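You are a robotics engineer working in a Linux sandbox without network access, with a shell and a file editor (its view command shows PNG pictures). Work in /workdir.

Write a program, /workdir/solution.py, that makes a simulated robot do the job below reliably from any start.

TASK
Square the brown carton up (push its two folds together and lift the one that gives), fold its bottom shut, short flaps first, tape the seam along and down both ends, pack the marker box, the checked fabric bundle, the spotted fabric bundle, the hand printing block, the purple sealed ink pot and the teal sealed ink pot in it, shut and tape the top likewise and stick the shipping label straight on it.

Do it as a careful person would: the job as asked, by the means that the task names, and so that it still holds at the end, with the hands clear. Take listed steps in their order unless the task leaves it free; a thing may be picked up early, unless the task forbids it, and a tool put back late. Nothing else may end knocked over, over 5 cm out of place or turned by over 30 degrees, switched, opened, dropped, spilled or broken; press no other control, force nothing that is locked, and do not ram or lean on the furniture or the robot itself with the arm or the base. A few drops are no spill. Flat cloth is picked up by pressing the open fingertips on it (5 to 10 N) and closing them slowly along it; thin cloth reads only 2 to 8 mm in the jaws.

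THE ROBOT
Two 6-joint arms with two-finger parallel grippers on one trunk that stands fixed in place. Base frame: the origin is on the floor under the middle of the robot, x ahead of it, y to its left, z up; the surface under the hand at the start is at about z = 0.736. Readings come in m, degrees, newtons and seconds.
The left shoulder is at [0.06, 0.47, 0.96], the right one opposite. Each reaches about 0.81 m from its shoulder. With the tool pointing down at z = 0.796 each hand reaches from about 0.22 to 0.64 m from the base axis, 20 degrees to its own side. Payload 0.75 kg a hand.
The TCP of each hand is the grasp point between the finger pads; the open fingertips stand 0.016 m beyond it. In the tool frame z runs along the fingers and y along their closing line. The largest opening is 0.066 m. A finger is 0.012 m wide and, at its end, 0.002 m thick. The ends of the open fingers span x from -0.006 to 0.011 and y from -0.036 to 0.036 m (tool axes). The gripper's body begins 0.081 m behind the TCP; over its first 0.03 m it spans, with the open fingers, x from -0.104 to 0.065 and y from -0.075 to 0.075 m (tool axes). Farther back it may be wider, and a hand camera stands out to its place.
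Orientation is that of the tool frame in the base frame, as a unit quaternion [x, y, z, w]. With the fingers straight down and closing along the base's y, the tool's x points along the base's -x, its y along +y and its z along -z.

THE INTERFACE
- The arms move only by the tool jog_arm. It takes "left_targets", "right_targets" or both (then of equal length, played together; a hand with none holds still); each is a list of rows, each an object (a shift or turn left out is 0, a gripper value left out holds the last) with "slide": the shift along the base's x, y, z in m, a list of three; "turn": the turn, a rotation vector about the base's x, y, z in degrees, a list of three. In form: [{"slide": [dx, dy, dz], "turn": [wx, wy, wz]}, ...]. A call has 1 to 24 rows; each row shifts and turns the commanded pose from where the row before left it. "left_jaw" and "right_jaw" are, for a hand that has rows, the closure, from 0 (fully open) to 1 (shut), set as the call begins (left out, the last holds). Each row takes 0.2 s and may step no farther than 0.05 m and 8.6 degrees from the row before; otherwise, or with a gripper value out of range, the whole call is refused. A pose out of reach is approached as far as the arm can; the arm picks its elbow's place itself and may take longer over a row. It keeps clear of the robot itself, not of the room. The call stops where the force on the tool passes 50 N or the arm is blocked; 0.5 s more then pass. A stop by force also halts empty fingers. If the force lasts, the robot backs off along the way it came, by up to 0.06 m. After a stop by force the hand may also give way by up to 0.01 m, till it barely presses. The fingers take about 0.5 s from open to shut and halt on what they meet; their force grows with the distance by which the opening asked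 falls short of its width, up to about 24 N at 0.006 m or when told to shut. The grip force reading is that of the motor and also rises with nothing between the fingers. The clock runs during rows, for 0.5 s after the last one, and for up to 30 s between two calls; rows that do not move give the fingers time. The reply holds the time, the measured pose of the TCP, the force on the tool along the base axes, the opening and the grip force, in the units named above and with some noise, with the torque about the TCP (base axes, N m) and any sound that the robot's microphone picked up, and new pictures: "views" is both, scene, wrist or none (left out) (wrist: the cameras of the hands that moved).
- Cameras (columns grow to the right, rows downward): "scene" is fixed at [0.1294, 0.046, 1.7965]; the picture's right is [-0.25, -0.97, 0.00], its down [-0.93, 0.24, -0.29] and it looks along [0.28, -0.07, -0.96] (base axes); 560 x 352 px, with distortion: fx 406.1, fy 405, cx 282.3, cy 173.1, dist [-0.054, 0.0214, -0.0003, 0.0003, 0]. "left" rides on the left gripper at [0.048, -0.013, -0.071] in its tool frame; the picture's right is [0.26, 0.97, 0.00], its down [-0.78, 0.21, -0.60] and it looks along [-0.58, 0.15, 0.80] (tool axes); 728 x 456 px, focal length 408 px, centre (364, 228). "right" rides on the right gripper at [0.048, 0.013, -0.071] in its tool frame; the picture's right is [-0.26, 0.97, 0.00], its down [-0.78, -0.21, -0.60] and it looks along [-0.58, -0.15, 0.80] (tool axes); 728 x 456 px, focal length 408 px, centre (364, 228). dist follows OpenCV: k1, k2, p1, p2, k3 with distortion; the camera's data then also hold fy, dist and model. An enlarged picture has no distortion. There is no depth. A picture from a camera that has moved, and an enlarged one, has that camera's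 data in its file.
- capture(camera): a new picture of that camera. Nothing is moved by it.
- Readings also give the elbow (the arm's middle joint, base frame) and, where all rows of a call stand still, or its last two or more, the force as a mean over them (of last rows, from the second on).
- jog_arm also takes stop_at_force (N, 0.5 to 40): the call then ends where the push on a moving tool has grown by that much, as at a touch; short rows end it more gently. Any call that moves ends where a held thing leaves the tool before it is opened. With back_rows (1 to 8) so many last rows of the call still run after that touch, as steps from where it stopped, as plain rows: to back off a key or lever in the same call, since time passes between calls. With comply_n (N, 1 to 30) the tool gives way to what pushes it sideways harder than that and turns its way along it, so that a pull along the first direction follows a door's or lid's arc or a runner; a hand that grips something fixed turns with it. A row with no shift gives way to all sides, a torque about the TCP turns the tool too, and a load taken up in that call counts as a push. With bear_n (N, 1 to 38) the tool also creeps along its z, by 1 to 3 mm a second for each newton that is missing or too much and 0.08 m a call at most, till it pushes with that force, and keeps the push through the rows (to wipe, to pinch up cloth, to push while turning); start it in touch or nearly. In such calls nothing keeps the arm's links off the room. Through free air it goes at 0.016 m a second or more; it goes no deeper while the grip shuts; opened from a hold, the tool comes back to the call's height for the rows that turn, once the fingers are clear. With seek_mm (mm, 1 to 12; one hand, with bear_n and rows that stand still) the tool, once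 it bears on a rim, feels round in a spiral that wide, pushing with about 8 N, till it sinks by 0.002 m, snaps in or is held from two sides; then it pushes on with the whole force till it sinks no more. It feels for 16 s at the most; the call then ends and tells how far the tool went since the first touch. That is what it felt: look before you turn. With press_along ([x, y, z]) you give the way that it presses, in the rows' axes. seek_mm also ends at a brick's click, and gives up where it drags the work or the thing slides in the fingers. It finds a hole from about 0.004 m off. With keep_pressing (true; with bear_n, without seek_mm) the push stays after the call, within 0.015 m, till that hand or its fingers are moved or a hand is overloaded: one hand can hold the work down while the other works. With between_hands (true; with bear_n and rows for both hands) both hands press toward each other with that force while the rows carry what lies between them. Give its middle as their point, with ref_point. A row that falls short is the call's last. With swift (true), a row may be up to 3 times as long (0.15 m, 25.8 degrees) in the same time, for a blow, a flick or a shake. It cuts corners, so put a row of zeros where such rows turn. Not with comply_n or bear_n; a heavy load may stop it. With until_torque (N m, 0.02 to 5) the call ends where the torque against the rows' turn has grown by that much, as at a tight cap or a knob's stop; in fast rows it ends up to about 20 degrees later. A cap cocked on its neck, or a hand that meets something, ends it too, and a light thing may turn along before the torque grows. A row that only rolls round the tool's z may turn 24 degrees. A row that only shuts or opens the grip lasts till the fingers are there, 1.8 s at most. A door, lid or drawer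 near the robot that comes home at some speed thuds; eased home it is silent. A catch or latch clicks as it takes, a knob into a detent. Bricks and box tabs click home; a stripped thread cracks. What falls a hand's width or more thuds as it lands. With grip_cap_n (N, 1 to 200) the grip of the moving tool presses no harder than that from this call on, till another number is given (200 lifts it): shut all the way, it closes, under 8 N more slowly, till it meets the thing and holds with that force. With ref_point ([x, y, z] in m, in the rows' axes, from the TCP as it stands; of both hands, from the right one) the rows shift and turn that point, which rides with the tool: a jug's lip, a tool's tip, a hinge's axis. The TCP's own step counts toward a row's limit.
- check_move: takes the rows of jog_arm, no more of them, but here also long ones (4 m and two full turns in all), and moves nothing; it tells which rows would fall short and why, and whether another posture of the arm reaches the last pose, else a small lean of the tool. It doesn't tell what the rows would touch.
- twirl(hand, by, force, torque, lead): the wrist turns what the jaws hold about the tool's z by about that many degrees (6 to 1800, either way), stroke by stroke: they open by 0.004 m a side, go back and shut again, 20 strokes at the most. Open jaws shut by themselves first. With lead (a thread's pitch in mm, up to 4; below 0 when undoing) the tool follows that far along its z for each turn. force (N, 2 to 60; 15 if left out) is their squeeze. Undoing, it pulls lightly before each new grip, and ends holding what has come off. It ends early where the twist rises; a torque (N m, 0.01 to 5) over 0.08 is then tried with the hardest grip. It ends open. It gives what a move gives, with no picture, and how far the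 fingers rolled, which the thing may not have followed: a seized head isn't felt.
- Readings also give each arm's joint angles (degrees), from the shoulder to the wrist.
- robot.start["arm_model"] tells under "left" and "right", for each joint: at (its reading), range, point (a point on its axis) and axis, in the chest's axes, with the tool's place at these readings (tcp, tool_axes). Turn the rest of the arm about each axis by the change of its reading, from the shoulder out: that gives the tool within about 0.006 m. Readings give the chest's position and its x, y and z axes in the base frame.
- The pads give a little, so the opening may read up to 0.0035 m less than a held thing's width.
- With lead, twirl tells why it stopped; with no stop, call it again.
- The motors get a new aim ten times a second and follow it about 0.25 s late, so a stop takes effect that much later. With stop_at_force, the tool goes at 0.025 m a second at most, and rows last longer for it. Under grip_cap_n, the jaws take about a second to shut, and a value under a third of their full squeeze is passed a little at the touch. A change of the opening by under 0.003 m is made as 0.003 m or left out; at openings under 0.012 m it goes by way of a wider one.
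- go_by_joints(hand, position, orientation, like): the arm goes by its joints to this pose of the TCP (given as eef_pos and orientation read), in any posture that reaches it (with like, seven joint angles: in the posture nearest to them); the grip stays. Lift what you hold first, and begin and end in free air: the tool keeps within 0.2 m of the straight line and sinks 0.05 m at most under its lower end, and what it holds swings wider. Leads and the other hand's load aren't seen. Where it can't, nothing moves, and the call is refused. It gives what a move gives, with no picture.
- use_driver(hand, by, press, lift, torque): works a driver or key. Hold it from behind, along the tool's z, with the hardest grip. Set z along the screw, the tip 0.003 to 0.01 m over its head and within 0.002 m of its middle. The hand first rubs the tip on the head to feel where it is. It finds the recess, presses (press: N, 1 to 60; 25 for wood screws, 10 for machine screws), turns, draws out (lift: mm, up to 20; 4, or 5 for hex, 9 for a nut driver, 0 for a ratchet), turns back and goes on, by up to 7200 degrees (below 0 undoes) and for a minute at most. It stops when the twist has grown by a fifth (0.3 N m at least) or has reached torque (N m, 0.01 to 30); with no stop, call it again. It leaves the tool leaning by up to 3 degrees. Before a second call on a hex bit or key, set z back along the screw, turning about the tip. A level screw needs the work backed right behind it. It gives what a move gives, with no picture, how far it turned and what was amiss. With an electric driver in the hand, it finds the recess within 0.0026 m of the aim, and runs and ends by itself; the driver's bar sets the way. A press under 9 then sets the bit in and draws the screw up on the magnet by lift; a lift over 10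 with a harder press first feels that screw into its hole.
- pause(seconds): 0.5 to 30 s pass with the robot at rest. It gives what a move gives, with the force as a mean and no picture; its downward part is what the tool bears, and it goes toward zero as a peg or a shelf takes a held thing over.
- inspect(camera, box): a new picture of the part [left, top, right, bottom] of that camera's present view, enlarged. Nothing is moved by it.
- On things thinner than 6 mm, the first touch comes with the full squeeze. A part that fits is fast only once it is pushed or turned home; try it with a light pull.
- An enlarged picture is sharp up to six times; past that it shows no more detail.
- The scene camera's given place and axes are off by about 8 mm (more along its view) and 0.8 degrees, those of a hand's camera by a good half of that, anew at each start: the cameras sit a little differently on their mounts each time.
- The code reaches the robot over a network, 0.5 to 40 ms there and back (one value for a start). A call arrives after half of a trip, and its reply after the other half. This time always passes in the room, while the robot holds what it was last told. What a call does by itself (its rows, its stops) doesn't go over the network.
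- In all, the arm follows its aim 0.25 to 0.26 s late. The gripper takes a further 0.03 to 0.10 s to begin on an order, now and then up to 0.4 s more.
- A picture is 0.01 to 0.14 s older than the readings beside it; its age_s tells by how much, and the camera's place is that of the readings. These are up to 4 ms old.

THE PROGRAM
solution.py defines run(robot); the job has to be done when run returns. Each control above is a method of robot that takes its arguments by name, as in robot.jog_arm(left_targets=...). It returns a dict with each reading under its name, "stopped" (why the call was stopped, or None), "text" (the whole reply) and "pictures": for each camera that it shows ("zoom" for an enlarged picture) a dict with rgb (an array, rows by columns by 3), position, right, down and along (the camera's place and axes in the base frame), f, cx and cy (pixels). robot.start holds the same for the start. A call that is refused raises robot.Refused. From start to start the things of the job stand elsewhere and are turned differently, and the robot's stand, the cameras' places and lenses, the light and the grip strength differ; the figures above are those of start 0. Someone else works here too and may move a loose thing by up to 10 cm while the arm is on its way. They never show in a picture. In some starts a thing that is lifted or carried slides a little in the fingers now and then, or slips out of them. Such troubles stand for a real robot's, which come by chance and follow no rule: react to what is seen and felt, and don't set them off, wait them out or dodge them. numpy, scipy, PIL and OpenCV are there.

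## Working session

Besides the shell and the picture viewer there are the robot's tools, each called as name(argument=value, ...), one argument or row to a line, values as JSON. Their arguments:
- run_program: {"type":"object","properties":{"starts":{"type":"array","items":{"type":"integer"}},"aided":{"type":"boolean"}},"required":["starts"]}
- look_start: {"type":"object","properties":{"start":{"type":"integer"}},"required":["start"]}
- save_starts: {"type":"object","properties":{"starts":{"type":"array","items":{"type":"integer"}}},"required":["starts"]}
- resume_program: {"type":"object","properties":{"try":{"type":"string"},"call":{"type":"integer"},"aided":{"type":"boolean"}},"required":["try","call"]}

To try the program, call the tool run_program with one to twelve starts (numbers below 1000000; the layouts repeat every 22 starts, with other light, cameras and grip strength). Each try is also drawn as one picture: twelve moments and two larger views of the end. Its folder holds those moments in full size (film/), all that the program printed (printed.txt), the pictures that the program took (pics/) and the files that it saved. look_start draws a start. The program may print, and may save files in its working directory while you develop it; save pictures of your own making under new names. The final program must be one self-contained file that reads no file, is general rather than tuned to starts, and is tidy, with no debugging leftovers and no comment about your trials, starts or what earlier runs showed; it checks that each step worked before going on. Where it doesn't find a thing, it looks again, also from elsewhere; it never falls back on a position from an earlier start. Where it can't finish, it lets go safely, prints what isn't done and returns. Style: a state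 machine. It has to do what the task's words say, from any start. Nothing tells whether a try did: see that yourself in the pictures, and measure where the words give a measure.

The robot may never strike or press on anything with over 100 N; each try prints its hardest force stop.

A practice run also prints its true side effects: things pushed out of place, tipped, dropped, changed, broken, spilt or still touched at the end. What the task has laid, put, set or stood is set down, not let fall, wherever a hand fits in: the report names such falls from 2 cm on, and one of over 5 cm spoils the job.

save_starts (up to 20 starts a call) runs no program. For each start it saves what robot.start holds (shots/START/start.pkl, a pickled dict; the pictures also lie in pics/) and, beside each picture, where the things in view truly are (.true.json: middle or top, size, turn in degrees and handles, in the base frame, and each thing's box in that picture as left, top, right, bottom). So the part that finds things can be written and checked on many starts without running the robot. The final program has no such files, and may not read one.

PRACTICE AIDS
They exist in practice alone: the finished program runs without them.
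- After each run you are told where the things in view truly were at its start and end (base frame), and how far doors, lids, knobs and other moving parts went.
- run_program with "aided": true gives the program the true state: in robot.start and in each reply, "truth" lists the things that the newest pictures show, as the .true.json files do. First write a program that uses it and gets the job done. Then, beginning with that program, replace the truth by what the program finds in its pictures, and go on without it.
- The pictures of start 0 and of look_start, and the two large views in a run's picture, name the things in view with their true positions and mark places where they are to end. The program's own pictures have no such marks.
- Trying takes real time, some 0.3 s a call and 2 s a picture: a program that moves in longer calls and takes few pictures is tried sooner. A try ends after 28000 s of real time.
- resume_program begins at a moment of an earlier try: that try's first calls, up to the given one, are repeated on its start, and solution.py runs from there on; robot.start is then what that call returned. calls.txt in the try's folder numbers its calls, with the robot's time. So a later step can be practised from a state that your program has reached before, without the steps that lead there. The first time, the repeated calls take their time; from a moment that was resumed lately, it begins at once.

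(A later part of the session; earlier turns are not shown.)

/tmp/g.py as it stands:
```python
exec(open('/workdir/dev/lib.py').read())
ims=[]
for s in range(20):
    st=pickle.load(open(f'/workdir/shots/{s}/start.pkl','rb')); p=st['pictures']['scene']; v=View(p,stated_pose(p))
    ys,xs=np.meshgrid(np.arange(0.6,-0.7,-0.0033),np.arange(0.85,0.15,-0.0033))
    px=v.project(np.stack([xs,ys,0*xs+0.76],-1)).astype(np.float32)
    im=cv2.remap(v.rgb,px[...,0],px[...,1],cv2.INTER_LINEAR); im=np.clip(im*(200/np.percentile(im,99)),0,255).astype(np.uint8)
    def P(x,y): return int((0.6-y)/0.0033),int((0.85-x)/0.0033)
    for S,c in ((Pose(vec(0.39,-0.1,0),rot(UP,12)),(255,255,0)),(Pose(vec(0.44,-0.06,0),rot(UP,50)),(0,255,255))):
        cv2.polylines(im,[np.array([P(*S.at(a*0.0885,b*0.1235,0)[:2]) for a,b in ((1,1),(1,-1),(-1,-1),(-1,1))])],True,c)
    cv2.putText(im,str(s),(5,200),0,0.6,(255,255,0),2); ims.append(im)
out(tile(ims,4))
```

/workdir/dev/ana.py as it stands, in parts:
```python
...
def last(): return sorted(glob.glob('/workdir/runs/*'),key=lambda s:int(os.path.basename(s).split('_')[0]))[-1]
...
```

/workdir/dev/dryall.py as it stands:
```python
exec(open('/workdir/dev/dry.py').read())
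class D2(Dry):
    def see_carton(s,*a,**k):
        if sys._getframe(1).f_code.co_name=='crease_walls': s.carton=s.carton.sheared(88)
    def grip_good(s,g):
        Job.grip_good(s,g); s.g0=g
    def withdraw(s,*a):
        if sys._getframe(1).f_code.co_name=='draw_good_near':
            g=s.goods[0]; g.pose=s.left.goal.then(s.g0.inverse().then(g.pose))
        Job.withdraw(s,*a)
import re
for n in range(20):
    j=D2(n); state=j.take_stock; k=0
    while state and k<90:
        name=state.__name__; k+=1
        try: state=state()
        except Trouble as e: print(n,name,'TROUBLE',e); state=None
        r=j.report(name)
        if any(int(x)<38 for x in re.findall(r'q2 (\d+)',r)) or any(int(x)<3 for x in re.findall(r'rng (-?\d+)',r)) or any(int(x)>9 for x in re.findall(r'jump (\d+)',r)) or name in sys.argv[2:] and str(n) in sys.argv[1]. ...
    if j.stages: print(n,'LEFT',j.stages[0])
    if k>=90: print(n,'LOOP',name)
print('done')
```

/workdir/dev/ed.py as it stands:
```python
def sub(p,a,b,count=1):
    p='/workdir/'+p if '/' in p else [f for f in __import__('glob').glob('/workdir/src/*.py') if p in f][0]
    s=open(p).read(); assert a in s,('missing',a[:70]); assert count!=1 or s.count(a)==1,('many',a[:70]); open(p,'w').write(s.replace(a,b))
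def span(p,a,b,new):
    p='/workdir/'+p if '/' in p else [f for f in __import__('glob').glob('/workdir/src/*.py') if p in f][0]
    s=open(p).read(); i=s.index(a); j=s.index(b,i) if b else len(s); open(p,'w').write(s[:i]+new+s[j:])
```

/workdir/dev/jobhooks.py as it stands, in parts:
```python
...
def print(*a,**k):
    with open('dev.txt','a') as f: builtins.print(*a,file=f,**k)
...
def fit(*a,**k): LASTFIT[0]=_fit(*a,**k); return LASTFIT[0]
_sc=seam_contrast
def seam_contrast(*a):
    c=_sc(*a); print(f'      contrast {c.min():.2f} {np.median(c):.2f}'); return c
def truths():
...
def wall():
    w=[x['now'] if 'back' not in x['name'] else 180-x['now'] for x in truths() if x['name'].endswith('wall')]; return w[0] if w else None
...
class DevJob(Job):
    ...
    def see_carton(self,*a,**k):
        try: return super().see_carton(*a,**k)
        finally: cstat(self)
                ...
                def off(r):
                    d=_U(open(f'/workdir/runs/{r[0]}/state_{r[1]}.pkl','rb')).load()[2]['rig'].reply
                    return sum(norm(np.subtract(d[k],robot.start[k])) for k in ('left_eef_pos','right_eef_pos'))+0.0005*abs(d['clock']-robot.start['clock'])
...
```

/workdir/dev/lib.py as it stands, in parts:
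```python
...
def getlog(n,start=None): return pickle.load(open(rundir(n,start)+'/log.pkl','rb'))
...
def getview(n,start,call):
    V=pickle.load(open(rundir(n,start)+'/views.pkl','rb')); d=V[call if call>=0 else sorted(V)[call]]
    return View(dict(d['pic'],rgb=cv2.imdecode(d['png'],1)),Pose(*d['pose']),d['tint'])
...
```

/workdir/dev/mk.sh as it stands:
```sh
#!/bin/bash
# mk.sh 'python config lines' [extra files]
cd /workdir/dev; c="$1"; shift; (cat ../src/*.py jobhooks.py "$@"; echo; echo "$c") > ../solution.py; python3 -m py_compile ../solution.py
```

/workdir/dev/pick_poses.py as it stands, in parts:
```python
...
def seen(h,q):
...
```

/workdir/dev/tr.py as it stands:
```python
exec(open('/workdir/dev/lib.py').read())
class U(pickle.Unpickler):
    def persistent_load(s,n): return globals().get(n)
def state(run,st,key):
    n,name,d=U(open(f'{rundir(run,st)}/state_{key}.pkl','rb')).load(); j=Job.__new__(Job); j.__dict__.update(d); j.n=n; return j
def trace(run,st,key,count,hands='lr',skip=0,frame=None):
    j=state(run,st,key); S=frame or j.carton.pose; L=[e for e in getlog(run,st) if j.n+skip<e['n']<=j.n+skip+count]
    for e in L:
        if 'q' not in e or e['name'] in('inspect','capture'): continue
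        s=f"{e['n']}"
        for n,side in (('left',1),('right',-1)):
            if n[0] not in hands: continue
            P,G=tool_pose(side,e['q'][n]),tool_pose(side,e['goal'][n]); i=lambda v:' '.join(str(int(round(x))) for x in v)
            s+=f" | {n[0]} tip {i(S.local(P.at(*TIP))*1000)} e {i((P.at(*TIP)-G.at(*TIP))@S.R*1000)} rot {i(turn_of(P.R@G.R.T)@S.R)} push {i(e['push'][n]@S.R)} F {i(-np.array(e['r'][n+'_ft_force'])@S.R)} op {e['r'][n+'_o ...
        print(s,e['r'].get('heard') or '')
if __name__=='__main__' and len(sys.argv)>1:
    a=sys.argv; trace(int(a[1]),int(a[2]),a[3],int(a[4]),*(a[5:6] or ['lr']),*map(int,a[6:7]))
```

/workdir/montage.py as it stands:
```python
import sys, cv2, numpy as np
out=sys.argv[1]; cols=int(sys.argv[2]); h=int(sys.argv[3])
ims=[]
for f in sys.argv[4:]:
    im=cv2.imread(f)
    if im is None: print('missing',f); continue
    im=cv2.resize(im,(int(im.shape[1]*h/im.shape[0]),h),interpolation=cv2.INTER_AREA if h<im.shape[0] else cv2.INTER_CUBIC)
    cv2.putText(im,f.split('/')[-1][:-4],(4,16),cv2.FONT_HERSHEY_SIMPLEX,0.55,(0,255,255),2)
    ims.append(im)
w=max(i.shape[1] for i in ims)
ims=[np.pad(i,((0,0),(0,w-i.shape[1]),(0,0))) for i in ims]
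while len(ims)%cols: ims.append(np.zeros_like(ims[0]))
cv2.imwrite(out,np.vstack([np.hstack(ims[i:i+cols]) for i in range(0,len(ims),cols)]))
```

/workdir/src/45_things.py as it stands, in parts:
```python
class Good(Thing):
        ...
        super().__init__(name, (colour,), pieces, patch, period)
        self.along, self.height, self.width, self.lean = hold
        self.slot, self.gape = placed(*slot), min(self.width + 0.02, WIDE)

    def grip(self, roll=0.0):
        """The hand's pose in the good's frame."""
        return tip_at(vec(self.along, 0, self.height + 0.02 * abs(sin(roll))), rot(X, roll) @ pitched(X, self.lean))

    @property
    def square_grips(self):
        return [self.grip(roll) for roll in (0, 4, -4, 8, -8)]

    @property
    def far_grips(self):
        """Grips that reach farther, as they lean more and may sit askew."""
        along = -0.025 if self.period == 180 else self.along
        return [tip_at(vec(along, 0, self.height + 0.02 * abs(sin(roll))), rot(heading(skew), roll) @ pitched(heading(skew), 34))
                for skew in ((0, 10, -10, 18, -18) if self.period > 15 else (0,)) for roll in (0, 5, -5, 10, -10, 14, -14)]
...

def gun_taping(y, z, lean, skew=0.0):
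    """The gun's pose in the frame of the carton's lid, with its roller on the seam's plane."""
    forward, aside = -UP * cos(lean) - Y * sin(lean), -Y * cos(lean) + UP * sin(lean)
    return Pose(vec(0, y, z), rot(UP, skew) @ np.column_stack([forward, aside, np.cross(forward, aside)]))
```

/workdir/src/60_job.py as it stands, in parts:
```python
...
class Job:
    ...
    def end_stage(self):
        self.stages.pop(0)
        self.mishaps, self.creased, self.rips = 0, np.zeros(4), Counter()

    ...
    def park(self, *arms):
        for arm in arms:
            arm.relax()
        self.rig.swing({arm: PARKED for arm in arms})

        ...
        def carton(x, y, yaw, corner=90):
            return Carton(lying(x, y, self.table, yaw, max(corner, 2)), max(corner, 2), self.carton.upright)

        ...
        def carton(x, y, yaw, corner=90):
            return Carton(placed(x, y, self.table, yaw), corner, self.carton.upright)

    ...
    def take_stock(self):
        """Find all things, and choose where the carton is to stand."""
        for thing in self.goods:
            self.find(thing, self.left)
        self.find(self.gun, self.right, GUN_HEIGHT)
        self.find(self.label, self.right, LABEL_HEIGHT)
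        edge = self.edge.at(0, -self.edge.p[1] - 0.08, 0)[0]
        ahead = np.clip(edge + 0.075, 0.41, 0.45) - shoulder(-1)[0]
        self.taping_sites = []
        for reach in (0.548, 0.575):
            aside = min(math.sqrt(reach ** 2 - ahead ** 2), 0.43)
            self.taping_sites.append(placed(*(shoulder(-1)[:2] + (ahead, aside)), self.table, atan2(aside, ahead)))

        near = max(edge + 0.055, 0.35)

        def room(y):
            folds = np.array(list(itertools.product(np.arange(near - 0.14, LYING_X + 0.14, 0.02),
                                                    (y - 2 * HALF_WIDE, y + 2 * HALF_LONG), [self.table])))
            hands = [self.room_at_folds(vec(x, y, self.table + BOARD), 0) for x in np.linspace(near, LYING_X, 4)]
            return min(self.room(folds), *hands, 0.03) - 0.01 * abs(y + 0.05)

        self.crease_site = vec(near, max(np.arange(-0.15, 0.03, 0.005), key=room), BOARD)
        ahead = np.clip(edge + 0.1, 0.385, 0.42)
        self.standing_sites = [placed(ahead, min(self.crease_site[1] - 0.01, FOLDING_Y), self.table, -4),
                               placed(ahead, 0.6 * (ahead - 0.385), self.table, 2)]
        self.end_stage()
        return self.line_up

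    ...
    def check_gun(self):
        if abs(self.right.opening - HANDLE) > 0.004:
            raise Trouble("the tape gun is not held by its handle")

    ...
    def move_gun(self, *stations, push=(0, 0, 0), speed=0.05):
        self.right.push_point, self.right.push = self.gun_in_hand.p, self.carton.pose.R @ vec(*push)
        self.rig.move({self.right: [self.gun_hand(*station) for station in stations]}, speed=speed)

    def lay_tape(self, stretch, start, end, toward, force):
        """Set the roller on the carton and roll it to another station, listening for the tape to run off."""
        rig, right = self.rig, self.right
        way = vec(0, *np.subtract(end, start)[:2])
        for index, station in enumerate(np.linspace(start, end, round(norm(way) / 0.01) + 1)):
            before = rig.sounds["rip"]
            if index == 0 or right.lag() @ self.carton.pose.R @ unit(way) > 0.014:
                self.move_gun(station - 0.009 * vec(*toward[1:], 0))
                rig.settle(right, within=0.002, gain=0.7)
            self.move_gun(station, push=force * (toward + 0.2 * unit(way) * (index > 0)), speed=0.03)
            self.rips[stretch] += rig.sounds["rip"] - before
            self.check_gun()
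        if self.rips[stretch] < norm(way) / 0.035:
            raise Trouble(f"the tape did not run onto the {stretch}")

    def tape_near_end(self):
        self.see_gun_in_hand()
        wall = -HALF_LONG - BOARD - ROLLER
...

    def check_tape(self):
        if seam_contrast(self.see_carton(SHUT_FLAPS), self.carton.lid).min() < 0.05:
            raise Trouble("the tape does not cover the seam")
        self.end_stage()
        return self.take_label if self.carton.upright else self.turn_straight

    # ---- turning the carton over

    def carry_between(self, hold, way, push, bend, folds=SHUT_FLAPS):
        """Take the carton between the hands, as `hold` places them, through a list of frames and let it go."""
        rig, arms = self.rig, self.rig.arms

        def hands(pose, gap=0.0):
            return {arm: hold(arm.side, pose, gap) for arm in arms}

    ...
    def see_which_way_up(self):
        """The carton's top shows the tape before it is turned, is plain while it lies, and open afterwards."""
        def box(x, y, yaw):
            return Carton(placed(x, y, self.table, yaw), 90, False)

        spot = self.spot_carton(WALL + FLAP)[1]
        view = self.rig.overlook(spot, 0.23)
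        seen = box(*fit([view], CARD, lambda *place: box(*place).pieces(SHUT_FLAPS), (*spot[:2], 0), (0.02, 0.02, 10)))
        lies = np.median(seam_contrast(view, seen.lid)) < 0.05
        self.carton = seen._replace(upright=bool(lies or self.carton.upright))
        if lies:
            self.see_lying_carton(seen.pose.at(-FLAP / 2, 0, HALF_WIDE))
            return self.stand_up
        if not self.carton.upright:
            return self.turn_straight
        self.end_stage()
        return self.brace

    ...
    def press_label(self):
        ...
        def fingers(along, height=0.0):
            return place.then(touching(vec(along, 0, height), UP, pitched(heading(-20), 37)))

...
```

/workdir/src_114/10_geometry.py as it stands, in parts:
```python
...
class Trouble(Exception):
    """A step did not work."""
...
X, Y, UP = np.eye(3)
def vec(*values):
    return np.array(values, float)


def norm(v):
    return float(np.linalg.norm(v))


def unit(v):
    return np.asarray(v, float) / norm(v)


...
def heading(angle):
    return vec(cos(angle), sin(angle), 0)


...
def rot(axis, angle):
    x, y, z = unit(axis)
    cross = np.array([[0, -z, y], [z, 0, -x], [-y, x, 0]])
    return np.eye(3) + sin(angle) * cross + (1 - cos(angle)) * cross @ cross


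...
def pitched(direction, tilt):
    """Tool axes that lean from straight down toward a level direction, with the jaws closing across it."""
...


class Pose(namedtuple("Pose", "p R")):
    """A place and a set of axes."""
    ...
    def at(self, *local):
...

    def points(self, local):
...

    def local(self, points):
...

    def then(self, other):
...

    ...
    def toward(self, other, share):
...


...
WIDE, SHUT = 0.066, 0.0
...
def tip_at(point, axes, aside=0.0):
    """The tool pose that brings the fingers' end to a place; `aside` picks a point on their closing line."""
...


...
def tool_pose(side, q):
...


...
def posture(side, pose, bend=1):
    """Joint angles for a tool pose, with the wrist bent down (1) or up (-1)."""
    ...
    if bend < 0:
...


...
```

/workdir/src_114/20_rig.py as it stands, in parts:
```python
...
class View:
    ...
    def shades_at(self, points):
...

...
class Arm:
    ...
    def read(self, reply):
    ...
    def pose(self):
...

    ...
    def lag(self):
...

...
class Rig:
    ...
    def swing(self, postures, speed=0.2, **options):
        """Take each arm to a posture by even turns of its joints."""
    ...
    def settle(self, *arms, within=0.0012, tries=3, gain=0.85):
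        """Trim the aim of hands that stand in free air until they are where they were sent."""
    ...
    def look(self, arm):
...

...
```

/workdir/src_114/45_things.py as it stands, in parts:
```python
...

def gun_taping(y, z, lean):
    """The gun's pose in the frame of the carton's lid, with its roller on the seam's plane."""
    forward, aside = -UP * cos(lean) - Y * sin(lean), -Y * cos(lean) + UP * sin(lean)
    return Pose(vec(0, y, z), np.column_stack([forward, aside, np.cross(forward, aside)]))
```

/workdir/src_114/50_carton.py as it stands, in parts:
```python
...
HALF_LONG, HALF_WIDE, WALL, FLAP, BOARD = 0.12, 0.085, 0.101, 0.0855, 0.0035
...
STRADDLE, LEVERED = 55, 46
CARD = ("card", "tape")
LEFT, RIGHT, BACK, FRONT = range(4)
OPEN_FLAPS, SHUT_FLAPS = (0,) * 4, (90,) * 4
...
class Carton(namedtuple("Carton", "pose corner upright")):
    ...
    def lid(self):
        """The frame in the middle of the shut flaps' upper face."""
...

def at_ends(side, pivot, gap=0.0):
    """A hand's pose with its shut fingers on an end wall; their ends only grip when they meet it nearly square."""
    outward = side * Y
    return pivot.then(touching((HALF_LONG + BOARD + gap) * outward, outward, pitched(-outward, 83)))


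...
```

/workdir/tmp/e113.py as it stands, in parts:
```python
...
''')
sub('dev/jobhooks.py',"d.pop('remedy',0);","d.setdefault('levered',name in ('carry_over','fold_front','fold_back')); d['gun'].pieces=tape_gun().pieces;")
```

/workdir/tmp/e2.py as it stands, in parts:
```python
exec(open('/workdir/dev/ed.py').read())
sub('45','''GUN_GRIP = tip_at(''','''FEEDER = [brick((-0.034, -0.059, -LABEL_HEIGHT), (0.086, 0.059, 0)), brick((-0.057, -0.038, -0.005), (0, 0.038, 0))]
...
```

resume_program(
  try="114_start13",
  call=291,
)

```text
start 13: the program ran to its end; ended at 430 s after 5 calls; force stops 0; side effects: none; picture: runs/126_start13/film.png
truly, at the start (base frame, m): brown carton middle [0.461, 0.088, 0.744], turned -82.0 degrees; marker box middle [0.685, 0.385, 0.752], turned -125.0 degrees; brown carton inside top [0.417, 0.082, 0.831], turned -82.0 degrees; checked fabric bundle middle [0.4, 0.452, 0.758], turned -44.0 degrees; spotted fabric bundle middle [0.533, 0.433, 0.758], turned -87.0 degrees; hand printing block middle [0.588, 0.298, 0.764], turned -86.0 degrees; sealed ink pot middle [0.398, 0.33, 0.763], turned -79.0 degrees; sealed ink pot middle [0.473, 0.328, 0.763], turned -64.0 degrees; shipping label middle [0.616, -0.44, 0.817], turned -111.0 degrees; brown carton back bottom flap middle [0.393, -0.094, 0.754], turned to 0.0 degrees (shut 90.0, open 0.0); brown carton front bottom flap middle [0.369, 0.074, 0.744], turned to 0.0 degrees (shut 90.0, open 0.0); brown carton left bottom flap middle [0.367, 0.11, 0.751], turned to 0.0 degrees (shut 90.0, open 0.0); brown carton left wall middle [0.456, 0.123, 0.751], turned to 2.0 degrees (shut 90.0, open 0.0); brown carton back wall middle [0.486, -0.08, 0.754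], turned to 178.0 degrees (shut 90.0, open 0.0); brown carton left top flap middle [0.545, 0.136, 0.751], turned to 0.0 degrees (shut 90.0, open 0.0); brown carton front top flap middle [0.554, 0.102, 0.744], turned to 0.0 degrees (shut 90.0, open 0.0)
truly, at the end (base frame, m): brown carton middle [0.378, -0.138, 0.879], turned -43.0 degrees; marker box middle [0.685, 0.385, 0.752], turned -125.0 degrees; brown carton inside top [0.438, -0.075, 0.923], turned -43.0 degrees; checked fabric bundle middle [0.4, 0.452, 0.758], turned -44.0 degrees; spotted fabric bundle middle [0.533, 0.433, 0.758], turned -87.0 degrees; hand printing block middle [0.588, 0.298, 0.764], turned -86.0 degrees; sealed ink pot middle [0.398, 0.33, 0.763], turned -79.0 degrees; sealed ink pot middle [0.473, 0.328, 0.763], turned -64.0 degrees; shipping label middle [0.616, -0.44, 0.817], turned -111.0 degrees; brown carton left wall middle [0.351, 0.008, 0.879], turned to 88.7 degrees (shut 90.0, open 0.0); brown carton left bottom flap middle [0.381, -0.023, 0.925], turned to 90.0 degrees (shut 90.0, open 0.0); brown carton right wall middle [0.528, -0.16, 0.879], turned to 88.7 degrees (shut 90.0, open 0.0); brown carton right bottom flap middle [0.497, -0.13, 0.925], turned to 90.0 degrees (shut 90.0, open 0.0); brown carton left top flap middle [0.35, 0.008, 0.789], turned to -1.3 degrees (shut 90.0, open 0.0); brown carton right top flap middle [0.527, -0.16, 0.789], turned to 0.7 degrees (shut 90.0, open 0.0); brown carton back bottom flap middle [0.47, -0.046, 0.929], turned to 90.3 degrees (shut 90.0, open 0.0)
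truly, parts that move: brown carton back bottom flap turns from 90 (shut) to 0 (open) degrees: 0 at the start, 0 to 90.3 on the way, 90.3 at the end; brown carton front bottom flap turns from 90 (shut) to 0 (open) degrees: 0 at the start, 0 to 90.2 on the way, 90.2 at the end; brown carton left bottom flap turns from 90 (shut) to 0 (open) degrees: 0 at the start, 0 to 90 on the way, 90 at the end; brown carton left wall turns from 90 (shut) to 0 (open) degrees: 2 at the start, 2 to 88.7 on the way, 88.7 at the end; brown carton back wall turns from 90 (shut) to 0 (open) degrees: 178 at the start, 91.3 to 178 on the way, 91.3 at the end; brown carton left top flap turns from 90 (shut) to 0 (open) degrees: 0 at the start, -1.3 to 0 on the way, -1.3 at the end; brown carton front top flap turns from 90 (shut) to 0 (open) degrees: 0 at the start, 0 to 0 on the way, 0 at the end; brown carton right wall turns from 90 (shut) to 0 (open) degrees: 88.7 at the start, 88.7 to 88.7 on the way, 88.7 at the end
```

resume_program(
  try="114_start7",
  call=294,
)

```text
start 7: the program ran to its end; ended at 432 s after 5 calls; force stops 0; side effects: none; picture: runs/127_start7/film.png
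truly, at the start (base frame, m): brown carton middle [0.445, 0.024, 0.74], turned -93.0 degrees; marker box middle [0.631, 0.24, 0.748], turned -97.0 degrees; brown carton inside top [0.4, 0.026, 0.826], turned -93.0 degrees; checked fabric bundle middle [0.379, 0.318, 0.754], turned -88.0 degrees; spotted fabric bundle middle [0.524, 0.31, 0.754], turned -88.0 degrees; hand printing block middle [0.529, 0.21, 0.759], turned -85.0 degrees; sealed ink pot middle [0.349, 0.219, 0.758], turned -73.0 degrees; sealed ink pot middle [0.439, 0.215, 0.758], turned -73.0 degrees; shipping label middle [0.413, -0.515, 0.813], turned -93.0 degrees; brown carton back bottom flap middle [0.342, -0.141, 0.75], turned to 0.0 degrees (shut 90.0, open 0.0); brown carton back wall middle [0.436, -0.146, 0.75], turned to 178.0 degrees (shut 90.0, open 0.0); brown carton front bottom flap middle [0.351, 0.029, 0.74], turned to 0.0 degrees (shut 90.0, open 0.0); brown carton left bottom flap middle [0.357, 0.064, 0.747], turned to 0.0 degrees (shut 90.0, open 0.0); brown carton left wall middle [0.446, 0.059, 0.747], turned to 2.0 degrees (shut 90.0, open 0.0); brown carton back top flap middle [0.53, -0.15, 0.75], turned to 0.0 degrees (shut 90.0, open 0.0); brown carton front top flap middle [0.538, 0.019, 0.74], turned to 0.0 degrees (shut 90.0, open 0.0)
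truly, at the end (base frame, m): brown carton middle [0.365, -0.113, 0.874], turned -38.0 degrees; marker box middle [0.631, 0.24, 0.748], turned -97.0 degrees; brown carton inside top [0.418, -0.045, 0.919], turned -38.0 degrees; checked fabric bundle middle [0.379, 0.318, 0.754], turned -88.0 degrees; spotted fabric bundle middle [0.524, 0.31, 0.754], turned -88.0 degrees; hand printing block middle [0.529, 0.21, 0.759], turned -85.0 degrees; sealed ink pot middle [0.349, 0.219, 0.758], turned -73.0 degrees; sealed ink pot middle [0.439, 0.215, 0.758], turned -73.0 degrees; shipping label middle [0.413, -0.515, 0.813], turned -93.0 degrees; brown carton left wall middle [0.323, 0.03, 0.874], turned to 89.8 degrees (shut 90.0, open 0.0); brown carton left bottom flap middle [0.357, 0.004, 0.921], turned to 90.0 degrees (shut 90.0, open 0.0); brown carton right wall middle [0.514, -0.12, 0.874], turned to 89.8 degrees (shut 90.0, open 0.0); brown carton right bottom flap middle [0.48, -0.094, 0.921], turned to 90.0 degrees (shut 90.0, open 0.0); brown carton left top flap middle [0.322, 0.031, 0.785], turned to -1.2 degrees (shut 90.0, open 0.0); brown carton right top flap middle [0.514, -0.12, 0.785], turned to 0.9 degrees (shut 90.0, open 0.0); brown carton front bottom flap middle [0.392, -0.079, 0.925], turned to 90.2 degrees (shut 90.0, open 0.0)
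truly, parts that move: brown carton back bottom flap turns from 90 (shut) to 0 (open) degrees: 0 at the start, 0 to 90.3 on the way, 90.3 at the end; brown carton back wall turns from 90 (shut) to 0 (open) degrees: 178 at the start, 178 to 178 on the way, 178 at the end; brown carton front bottom flap turns from 90 (shut) to 0 (open) degrees: 0 at the start, 0 to 90.2 on the way, 90.2 at the end; brown carton left bottom flap turns from 90 (shut) to 0 (open) degrees: 0 at the start, 0 to 90 on the way, 90 at the end; brown carton left wall turns from 90 (shut) to 0 (open) degrees: 2 at the start, 2 to 89.8 on the way, 89.8 at the end; brown carton back top flap turns from 90 (shut) to 0 (open) degrees: 0 at the start, 0 to 0 on the way, 0 at the end; brown carton front top flap turns from 90 (shut) to 0 (open) degrees: 0 at the start, 0 to 0 on the way, 0 at the end; brown carton right wall turns from 90 (shut) to 0 (open) degrees: 89.8 at the start, 89.8 to 89.8 on the way, 89.8 at the end
```

```bash
cd /workdir && python3 montage.py tmp/m.png 2 456 runs/12[67]_start*/end_*.png
```

```text
(no output)
```

View /workdir/tmp/m.png

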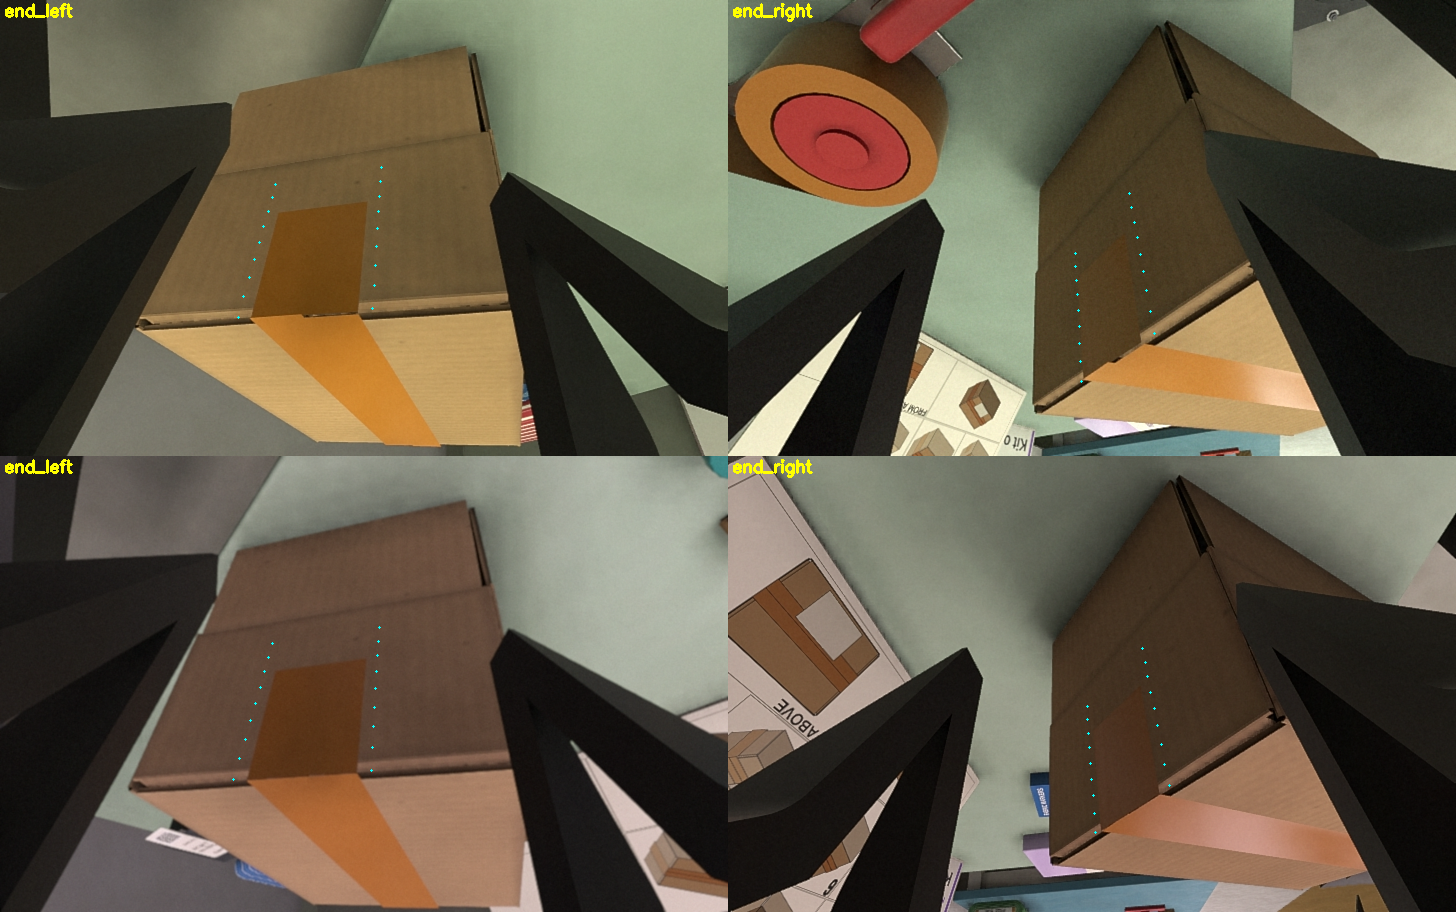

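```bash
cd /workdir && cat > tmp/f6.py <<'EOF'
exec(open('/workdir/dev/cv.py').read())
for run,st in ((126,13),(127,7)):
    j=state(run,st,'end'); V=pickle.load(open(f'/workdir/runs/{run}_start{st}/views.pkl','rb')); lid=j.carton.lid
    for n in V:
        if V[n]['cam']=='zoom': continue
        v=getview(run,st,n); side=1 if V[n]['cam']=='left' else -1
        def shade(z,lo,hi): return np.median(v.shades_at(lid.points([(s*x,side*0.1235,z+a) for s in (1,-1) for x in np.linspace(lo,hi,6) for a in (-0.003,0,0.003)])),axis=0)
        print(run,V[n]['cam'],[round(float(norm(shade(z,0.004,0.014)-shade(z,0.035,0.055))),2) for z in np.arange(-0.012,-0.09,-0.008)],[round(float(norm((shade(z,0.004,0.014)-shade(z,0.035,0.055))[:2])),2) for z in np.arange(-0.012,-0.09,-0.008)])
EOF
python3 tmp/f6.py; python3 tmp/g.py 114_7_0 114_18_2 2>&1 | cut -c1-250 | tail -12; cat tmp/g.py | cut -c1-200
```

```text
126 left [0.78, 0.72, 0.68, 0.64, 0.63, 0.61, 0.03, 0.0, 0.0, 0.0] [0.73, 0.67, 0.64, 0.61, 0.59, 0.58, 0.01, 0.0, 0.0, 0.0]
126 right [0.11, 0.11, 0.1, 0.1, 0.12, 0.14, 0.1, 0.02, 0.04, 0.02] [0.11, 0.11, 0.1, 0.1, 0.12, 0.14, 0.09, 0.01, 0.0, 0.0]
127 left [0.61, 0.61, 0.59, 0.56, 0.53, 0.51, 0.14, 0.02, 0.02, 0.02] [0.54, 0.54, 0.53, 0.5, 0.47, 0.45, 0.11, 0.0, 0.0, 0.0]
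127 right [0.11, 0.11, 0.11, 0.12, 0.12, 0.12, 0.04, 0.04, 0.04, 0.02] [0.11, 0.11, 0.11, 0.12, 0.12, 0.12, 0.03, 0.0, 0.0, 0.01]
114_7_0: -154,-13 -146,-54 -146,-46 -145,-40 -143,-42 -135,-44RIP -133,-32 -133,-20 -134,-10RIP -138,23 -107,19 -107,21 -109,15RIP -95,15RIP -86,15 115,15 145,-3 149,-18 146,-17 145,-18 147,-14 134,-14RIP 134,-24 134,-32 134,-40RIP 135,-39SNAP 150,29
Traceback (most recent call last):
  File "/workdir/tmp/g.py", line 4, in <module>
    j=state(run,st,'tape_seam'+k); a=state(run,st,'tape_near_end'+k).n; b=state(run,st,'tape_far_end'+k).n; s=x+':'
  File "<string>", line 5, in state
FileNotFoundError: [Errno 2] No such file or directory: '/workdir/runs/114_start18/state_tape_seam2.pkl'
exec(open('/workdir/dev/cv.py').read())
for x in sys.argv[1:]:
    run,st,k=x.split('_'); run,st=int(run),int(st); k=k.strip('0')
    j=state(run,st,'tape_seam'+k); a=state(run,st,'tape_near_end'+k).n; b=state(run,st,'tape_far_end'+k).n; s=x+':'
    for e in getlog(run,st):
        if (a+4<e['n']<=j.n+5 or b-1<e['n']<=b+13) and e['name']=='jog_arm':
            p=j.carton.lid.local(tool_pose(-1,e['q']['right']).at(*j.gun_in_hand.p))*1000
            if abs(p[1])<170 and p[2]<50: s+=f" {p[1]:.0f},{p[2]:.0f}"+(e['r'].get('heard') or '').upper()[:9]
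    print(s)
```

```bash
cd /workdir && cat > tmp/d2.py <<'EOF'
exec(open('/workdir/dev/cv.py').read())
import glob,os
for f in sorted(glob.glob('/workdir/runs/%s_start*/state_tape_seam*.pkl'%sys.argv[1])):
    run,st=map(int,f.split('/')[-2].split('_start')); key=f.split('state_')[1][:-4]
    j=state(run,st,key); L=[e for e in getlog(run,st) if j.n-14<e['n']<j.n+70 and 'push' in e and e['name']=='jog_arm']; s=''; last=None
    for e in L:
        p=e['push']['right']@j.carton.pose.R; h=e['r'].get('heard') or ''
        if norm(p)>4: s+='r' if 'rip' in h else '.'; last=e
        else: s+='R' if 'rip' in h else 'S' if 'snap' in h else ' '
    print(run,st,key[9:],' '.join(s.split()),last['r']['right_opening'],round(j.carton.lid.local(tool_pose(-1,last['q']['right']).at(*j.gun_in_hand.p))[1]*1000))
EOF
python3 tmp/d2.py '11[04]'
```

```text
110 0  r..r rr.r.r.r.r..r.... ..r.r.r.r.r r.r.S 0.0224 134
110 0 1 r..r rr.r.r.r..rr...... .r..rr.r.r. rr..R 0.0219 139
110 11  r..r rr..r.r.r.r.r.... .r.r.r.r.r. rr..R 0.0217 137
110 11 1 r..r rr.r.r.r.r.r...... .r.r.r.r.r. rr.rS 0.022 136
110 17  r..r rr.r.r.r.r.r..... .r.r.r.r.r. r..rS 0.0218 138
110 17 1 r..r rr.r.r.r.r.r...... .r.r.r.r.r. r.rrS 0.0226 131
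110 4  r.r. r.r.r.r.r.r.r.... .r..r.r.r.r rr..R 0.0223 140
110 4 1 rr.r r. r.r.r.r.r.r..... ..rr..r.r.r r.r.S 0.0223 140
114 10  r..r rr.r.r.r.r.r...... ..rr.r.r.r. r..rS 0.0219 135
114 10 1 r..r rr.r.r.r.r.r...... .r.r.r.r.r. r..rS 0.0219 136
114 13  r... r. .r.r.r.r.r..... r.r.r.r.r..R r.r.R 0.0222 145
114 13 1 .r..R r.R r.r.r.r.r.r.... ..r.r.r.r.r r.r.R 0.0222 143
114 14  r.r. r.r.r.r.r.r.r.... .r.r.r.r.r. r..rS 0.0218 138
114 14 1 r.r. rr.r.r.r.r.r...... ..rr..r.r.r rr.rS 0.0218 140
114 16  rr.r r.r.r.r.r.r.r.... ..r.r.r.r.r rr.rS 0.0224 142
114 16 1 r.r. rr.r.r.r.r.r...... .r..r.r.r.r r...R 0.022 138
114 18  ...r r.r.r.r.r.r.r.... ...r.r.r.r.R rr.rS 0.0225 133
114 19  r..r ..R .r.r.r.r.r..... r.r.r.r.r.r r.r.RS 0.0228 147
114 19 1 r.r. rr.r.r.r.r.r...... .r.r.r.r.r. rr..R 0.0218 135
114 3  .rrr r. .r.r.r.r.r..... .r.r.r.r.r.R r.r. S 0.0225 146
114 3 1 .r.r . rr..r.r.rr.......R ..r.r.r.r.r r.r.RS 0.0226 147
114 7  r..r rr.r.r.r.r.r..... .r.r.r.r.r. r..rS 0.0219 134
114 7 1 r..r rr.r.r.r.r.r...... .r.r.r.r.r. r..rS 0.0219 134
```

```bash
cd /workdir && cat > tmp/e3.py <<'EOF'
exec(open('/workdir/dev/ed.py').read())
span('60','''        """Set the roller on the carton and roll it''','''        if self.rips[stretch] < norm(way)''','''        """Set the roller on the carton and roll it to another station, listening for the tape to run off.
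        On a wall the gun yields in the fingers; there it is pressed harder and harder until the tape takes."""
        rig, right = self.rig, self.right
        way = vec(0, *np.subtract(end, start)[:2])
        for index, station in enumerate(np.linspace(start, end, round(norm(way) / 0.01) + 1)):
            before = rig.sounds["rip"]
            if index == 0 or right.lag() @ self.carton.pose.R @ unit(way) > 0.014:
                self.move_gun(station - 0.009 * vec(*toward[1:], 0))
                rig.settle(right, within=0.002, gain=0.7)
            self.move_gun(station, push=force * (toward + 0.2 * unit(way) * (index > 0)), speed=0.03)
            while index == 0 and toward[1] and rig.sounds["rip"] == before and force < 9:
                force += 1
                self.move_gun(station, push=force * toward)
            self.rips[stretch] += rig.sounds["rip"] - before
            self.check_gun()
''')
span('60','''    def check_tape(self):''','''        self.end_stage()
        return self.take_label''','''    def check_tape(self):
        """Look at the seam from above, and at both ends with the hands."""
        rig, view = self.rig, self.see_carton(SHUT_FLAPS)
        if tape_contrast(view, self.carton.lid, SEAM).min() < 0.05:
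            raise Trouble("the tape does not cover the seam")
        rig.swing({arm: posture(arm.side, self.carton.before_end(arm.side)) for arm in rig.arms}, jaws=dict.fromkeys(rig.arms, WIDE))
        ends = [tape_contrast(rig.look(arm), self.carton.end(arm.side), (0.014, 0.03)) for arm in rig.arms]
        self.park(*rig.arms)
        if np.min(ends) < 0.03:
            raise Trouble("the tape does not go down both ends")
''')
sub('60','seam_contrast(view, seen.lid)','tape_contrast(view, seen.lid, SEAM)')
span('50','def seam_contrast','def at_ends','''def tape_contrast(view, face, places):
    """How much a face's middle differs from the card on either side, at some places along its y."""
    def shade(y, low, high):
        points = [(side * x, y + along, 0) for side in (1, -1) for x in np.linspace(low, high, 6) for along in (-0.003, 0, 0.003)]
        return np.median(view.shades_at(face.points(points)), axis=0)

    return np.array([norm(shade(y, 0.004, 0.014) - shade(y, 0.042, 0.065)) for y in places])


''')
sub('50','''    @property
    def middle(self):''','''    def end(self, side):
        """The frame in the middle of an end wall's upper edge, with y down that wall."""
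        return self.lid.then(Pose(side * (HALF_LONG + BOARD) * Y, rot(X, -90)))

    def before_end(self, side):
        """A hand's pose from which its camera sees the end wall on its side."""
        x, way = (0.05, -120) if side > 0 else (-0.09, 45)
        return self.lid.then(tip_at(vec(x, 0.2 * side, 0.01), pitched(heading(way), 15)))

    @property
    def middle(self):''')
sub('50','''CARD = ("card", "tape")''','''SEAM = np.arange(-0.11, 0.111, 0.02)
CARD = ("card", "tape")''')
sub('45','def gun_taping(y, z, lean, skew=0.0):','def gun_taping(y, z, lean):')
sub('45','rot(UP, skew) @ np.column_stack([forward','np.column_stack([forward')
sub('dev/jobhooks.py','''_sc=seam_contrast
def seam_contrast(*a):
    c=_sc(*a); print(f'      contrast {c.min():.2f} {np.median(c):.2f}'); return c''','''_sc=tape_contrast
def tape_contrast(*a):
    c=_sc(*a); print(f'      contrast {c.min():.2f} {np.median(c):.2f}'); return c''')
EOF
python3 tmp/e3.py; dev/mk.sh "SNAPS=('fold_back','tape_far_end','let_go'); STOP=None"; python3 dev/dryall.py 2>&1 | cut -c1-200; cat dev/sum.sh; grep -n "put_gun_back" -A14 runs/114_start14/dev.txt | tail -32 | cut -c1-180
```

```text
4 press_label    t=853 | L q2 27 q4 26 rng 5 jump 7 | R q2 112 q4 -12 rng 26 jump 6 wrist [ 0.18 -0.18  0.89]
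13 stand_up       t=359 | R q2 18 q4 12 rng 7 jump 8
13 stow_good      t=480 | L q2 36 q4 83 rng 12 jump 4
17 press_label    t=885 | L q2 28 q4 26 rng 6 jump 7 | R q2 112 q4 -12 rng 26 jump 6 wrist [ 0.18 -0.19  0.9 ]
done
#!/bin/bash
# sum.sh run : troubles of each start
for d in /workdir/runs/$1_start*; do echo "-- ${d##*start}"; grep -nE '^[a-z_]+: |NOTE|Traceback|Error|done' $d/dev.txt | cut -c1-${2:-120}; done
43-      card 0.98 table 0.018   297  seen [ 0.404 -0.047] 54 th 90/None err [ 9. -8. -1.] -0.4 t90 
44-      contrast 0.73 0.82
45-== 297 turn_straight t=435 k=0.58
46-      card 0.98 table 0.019   298  seen [ 0.404 -0.046] 54 th 90/None err [ 9. -8. -1.] -0.4 t90 
47-      site off 19 46
48-    cc [-0.5  1.4 -0.5]
49-      card 0.96 table 0.020   314  seen [ 0.385 -0.057] 17 th 90/None err [ 10. -14.  -1.] 1.2 t90 
50-== 314 lay_over t=461 k=0.58
51-    cc [-0.   1.   0.2]
52-== 334 see_which_way_up t=500 k=0.58
53-      contrast 0.01 0.01
54-      card 0.94 table 0.031   337  seen [ 0.478 -0.054] 3 th 90/None err [  7. -11.   0.] -0.2 t180 
55-== 337 stand_up1 t=500 k=0.58
--
138:== 703 put_gun_back1 t=1033 k=0.62
139-708 STOPPED stopped in row 7 (right hand): the held thing left the tool; the commanded pose is now the measured 
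140-708 NOTE heard: thud
141:put_gun_back: stopped in row 7 (right hand): the held thing left the tool; the commanded pose is now the measured one
142-== 708 review_flaps t=1047 k=0.62
143-      card 0.96 table 0.029   718  seen [ 0.405 -0.031] 53 th 90/None err [ 8. -7.  2.] -0.4 t90 
144-      site off 10 2
145-== 718 steady_lid t=1062 k=0.62
146-      lid l lag [ 2. -1.  2.]
147-== 721 take_gun2 t=1070 k=0.62
148-take_gun: the right arm cannot take the posture [  30.   80.   12.   31.  120. -132.]
149-== 725 review_flaps1 t=1076 k=0.62
150-      lid l lag [ 2. -1.  2.]
151-      card 0.94 table 0.022   733  seen [ 0.407 -0.03 ] 53 th 90/89 err [ 9. -4.  2.] -0.0 t90 
152-      site off 11 2
153-== 733 take_gun3 t=1089 k=0.62
154-737 NOTE right hand out of reach, approached as far as the arm can: row 6 (row 6: the arm would meet the robot's body; short by 0.02 m and 2.0 degrees)
155-take_gun: a pose was out of reach
```

```bash
cd /workdir && sed -i 's/pitched(heading(-20), 37)/pitched(heading(-20), 43)/' src/60_job.py && python3 dev/dryall.py 4 press_label 2>&1 | cut -c1-200; grep -H "^[a-z_]*: .*\(held thing\|not in the hand\|been moved\|not held\)" runs/{09,10,11}[0-9]_start*/dev.txt | cut -c6-90; dev/mk.sh "SNAPS=('fold_back','tape_far_end','let_go'); STOP=None"; rm -rf src_128; cp -r src src_128
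```

```text
4 press_label    t=852 | L q2 44 q4 16 rng 12 jump 6 | R q2 112 q4 -12 rng 26 jump 6 wrist [ 0.18 -0.18  0.89]
13 stand_up       t=359 | R q2 18 q4 12 rng 7 jump 8
13 stow_good      t=480 | L q2 36 q4 83 rng 12 jump 4
done
091_start1/dev.txt:take_good: the purple ink pot has been moved
098_start13/dev.txt:take_gun: the tape gun has been moved
102_start4/dev.txt:tape_seam: stopped in row 1 (left hand): the held thing left the t
102_start6/dev.txt:take_good: the marker box is not in the hand
102_start6/dev.txt:take_good: the marker box is not in the hand
102_start6/dev.txt:take_good: the marker box is not in the hand
102_start6/dev.txt:take_good: the marker box is not in the hand
105_start17/dev.txt:take_good: the purple ink pot is not in the hand
105_start6/dev.txt:take_good: the checked fabric bundle has been moved
110_start0/dev.txt:take_good: the spotted fabric bundle has been moved
110_start11/dev.txt:take_gun: the tape gun has been moved
110_start13/dev.txt:take_gun: the tape gun has been moved
110_start13/dev.txt:take_gun: the tape gun has been moved
110_start17/dev.txt:take_good: stopped in row 5 (left hand): the held thing left the 
114_start14/dev.txt:put_gun_back: stopped in row 7 (right hand): the held thing left 
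114_start15/dev.txt:stand_up: stopped in row 6 (right hand): the held thing left the 
114_start18/dev.txt:take_good: the purple ink pot has been moved
```

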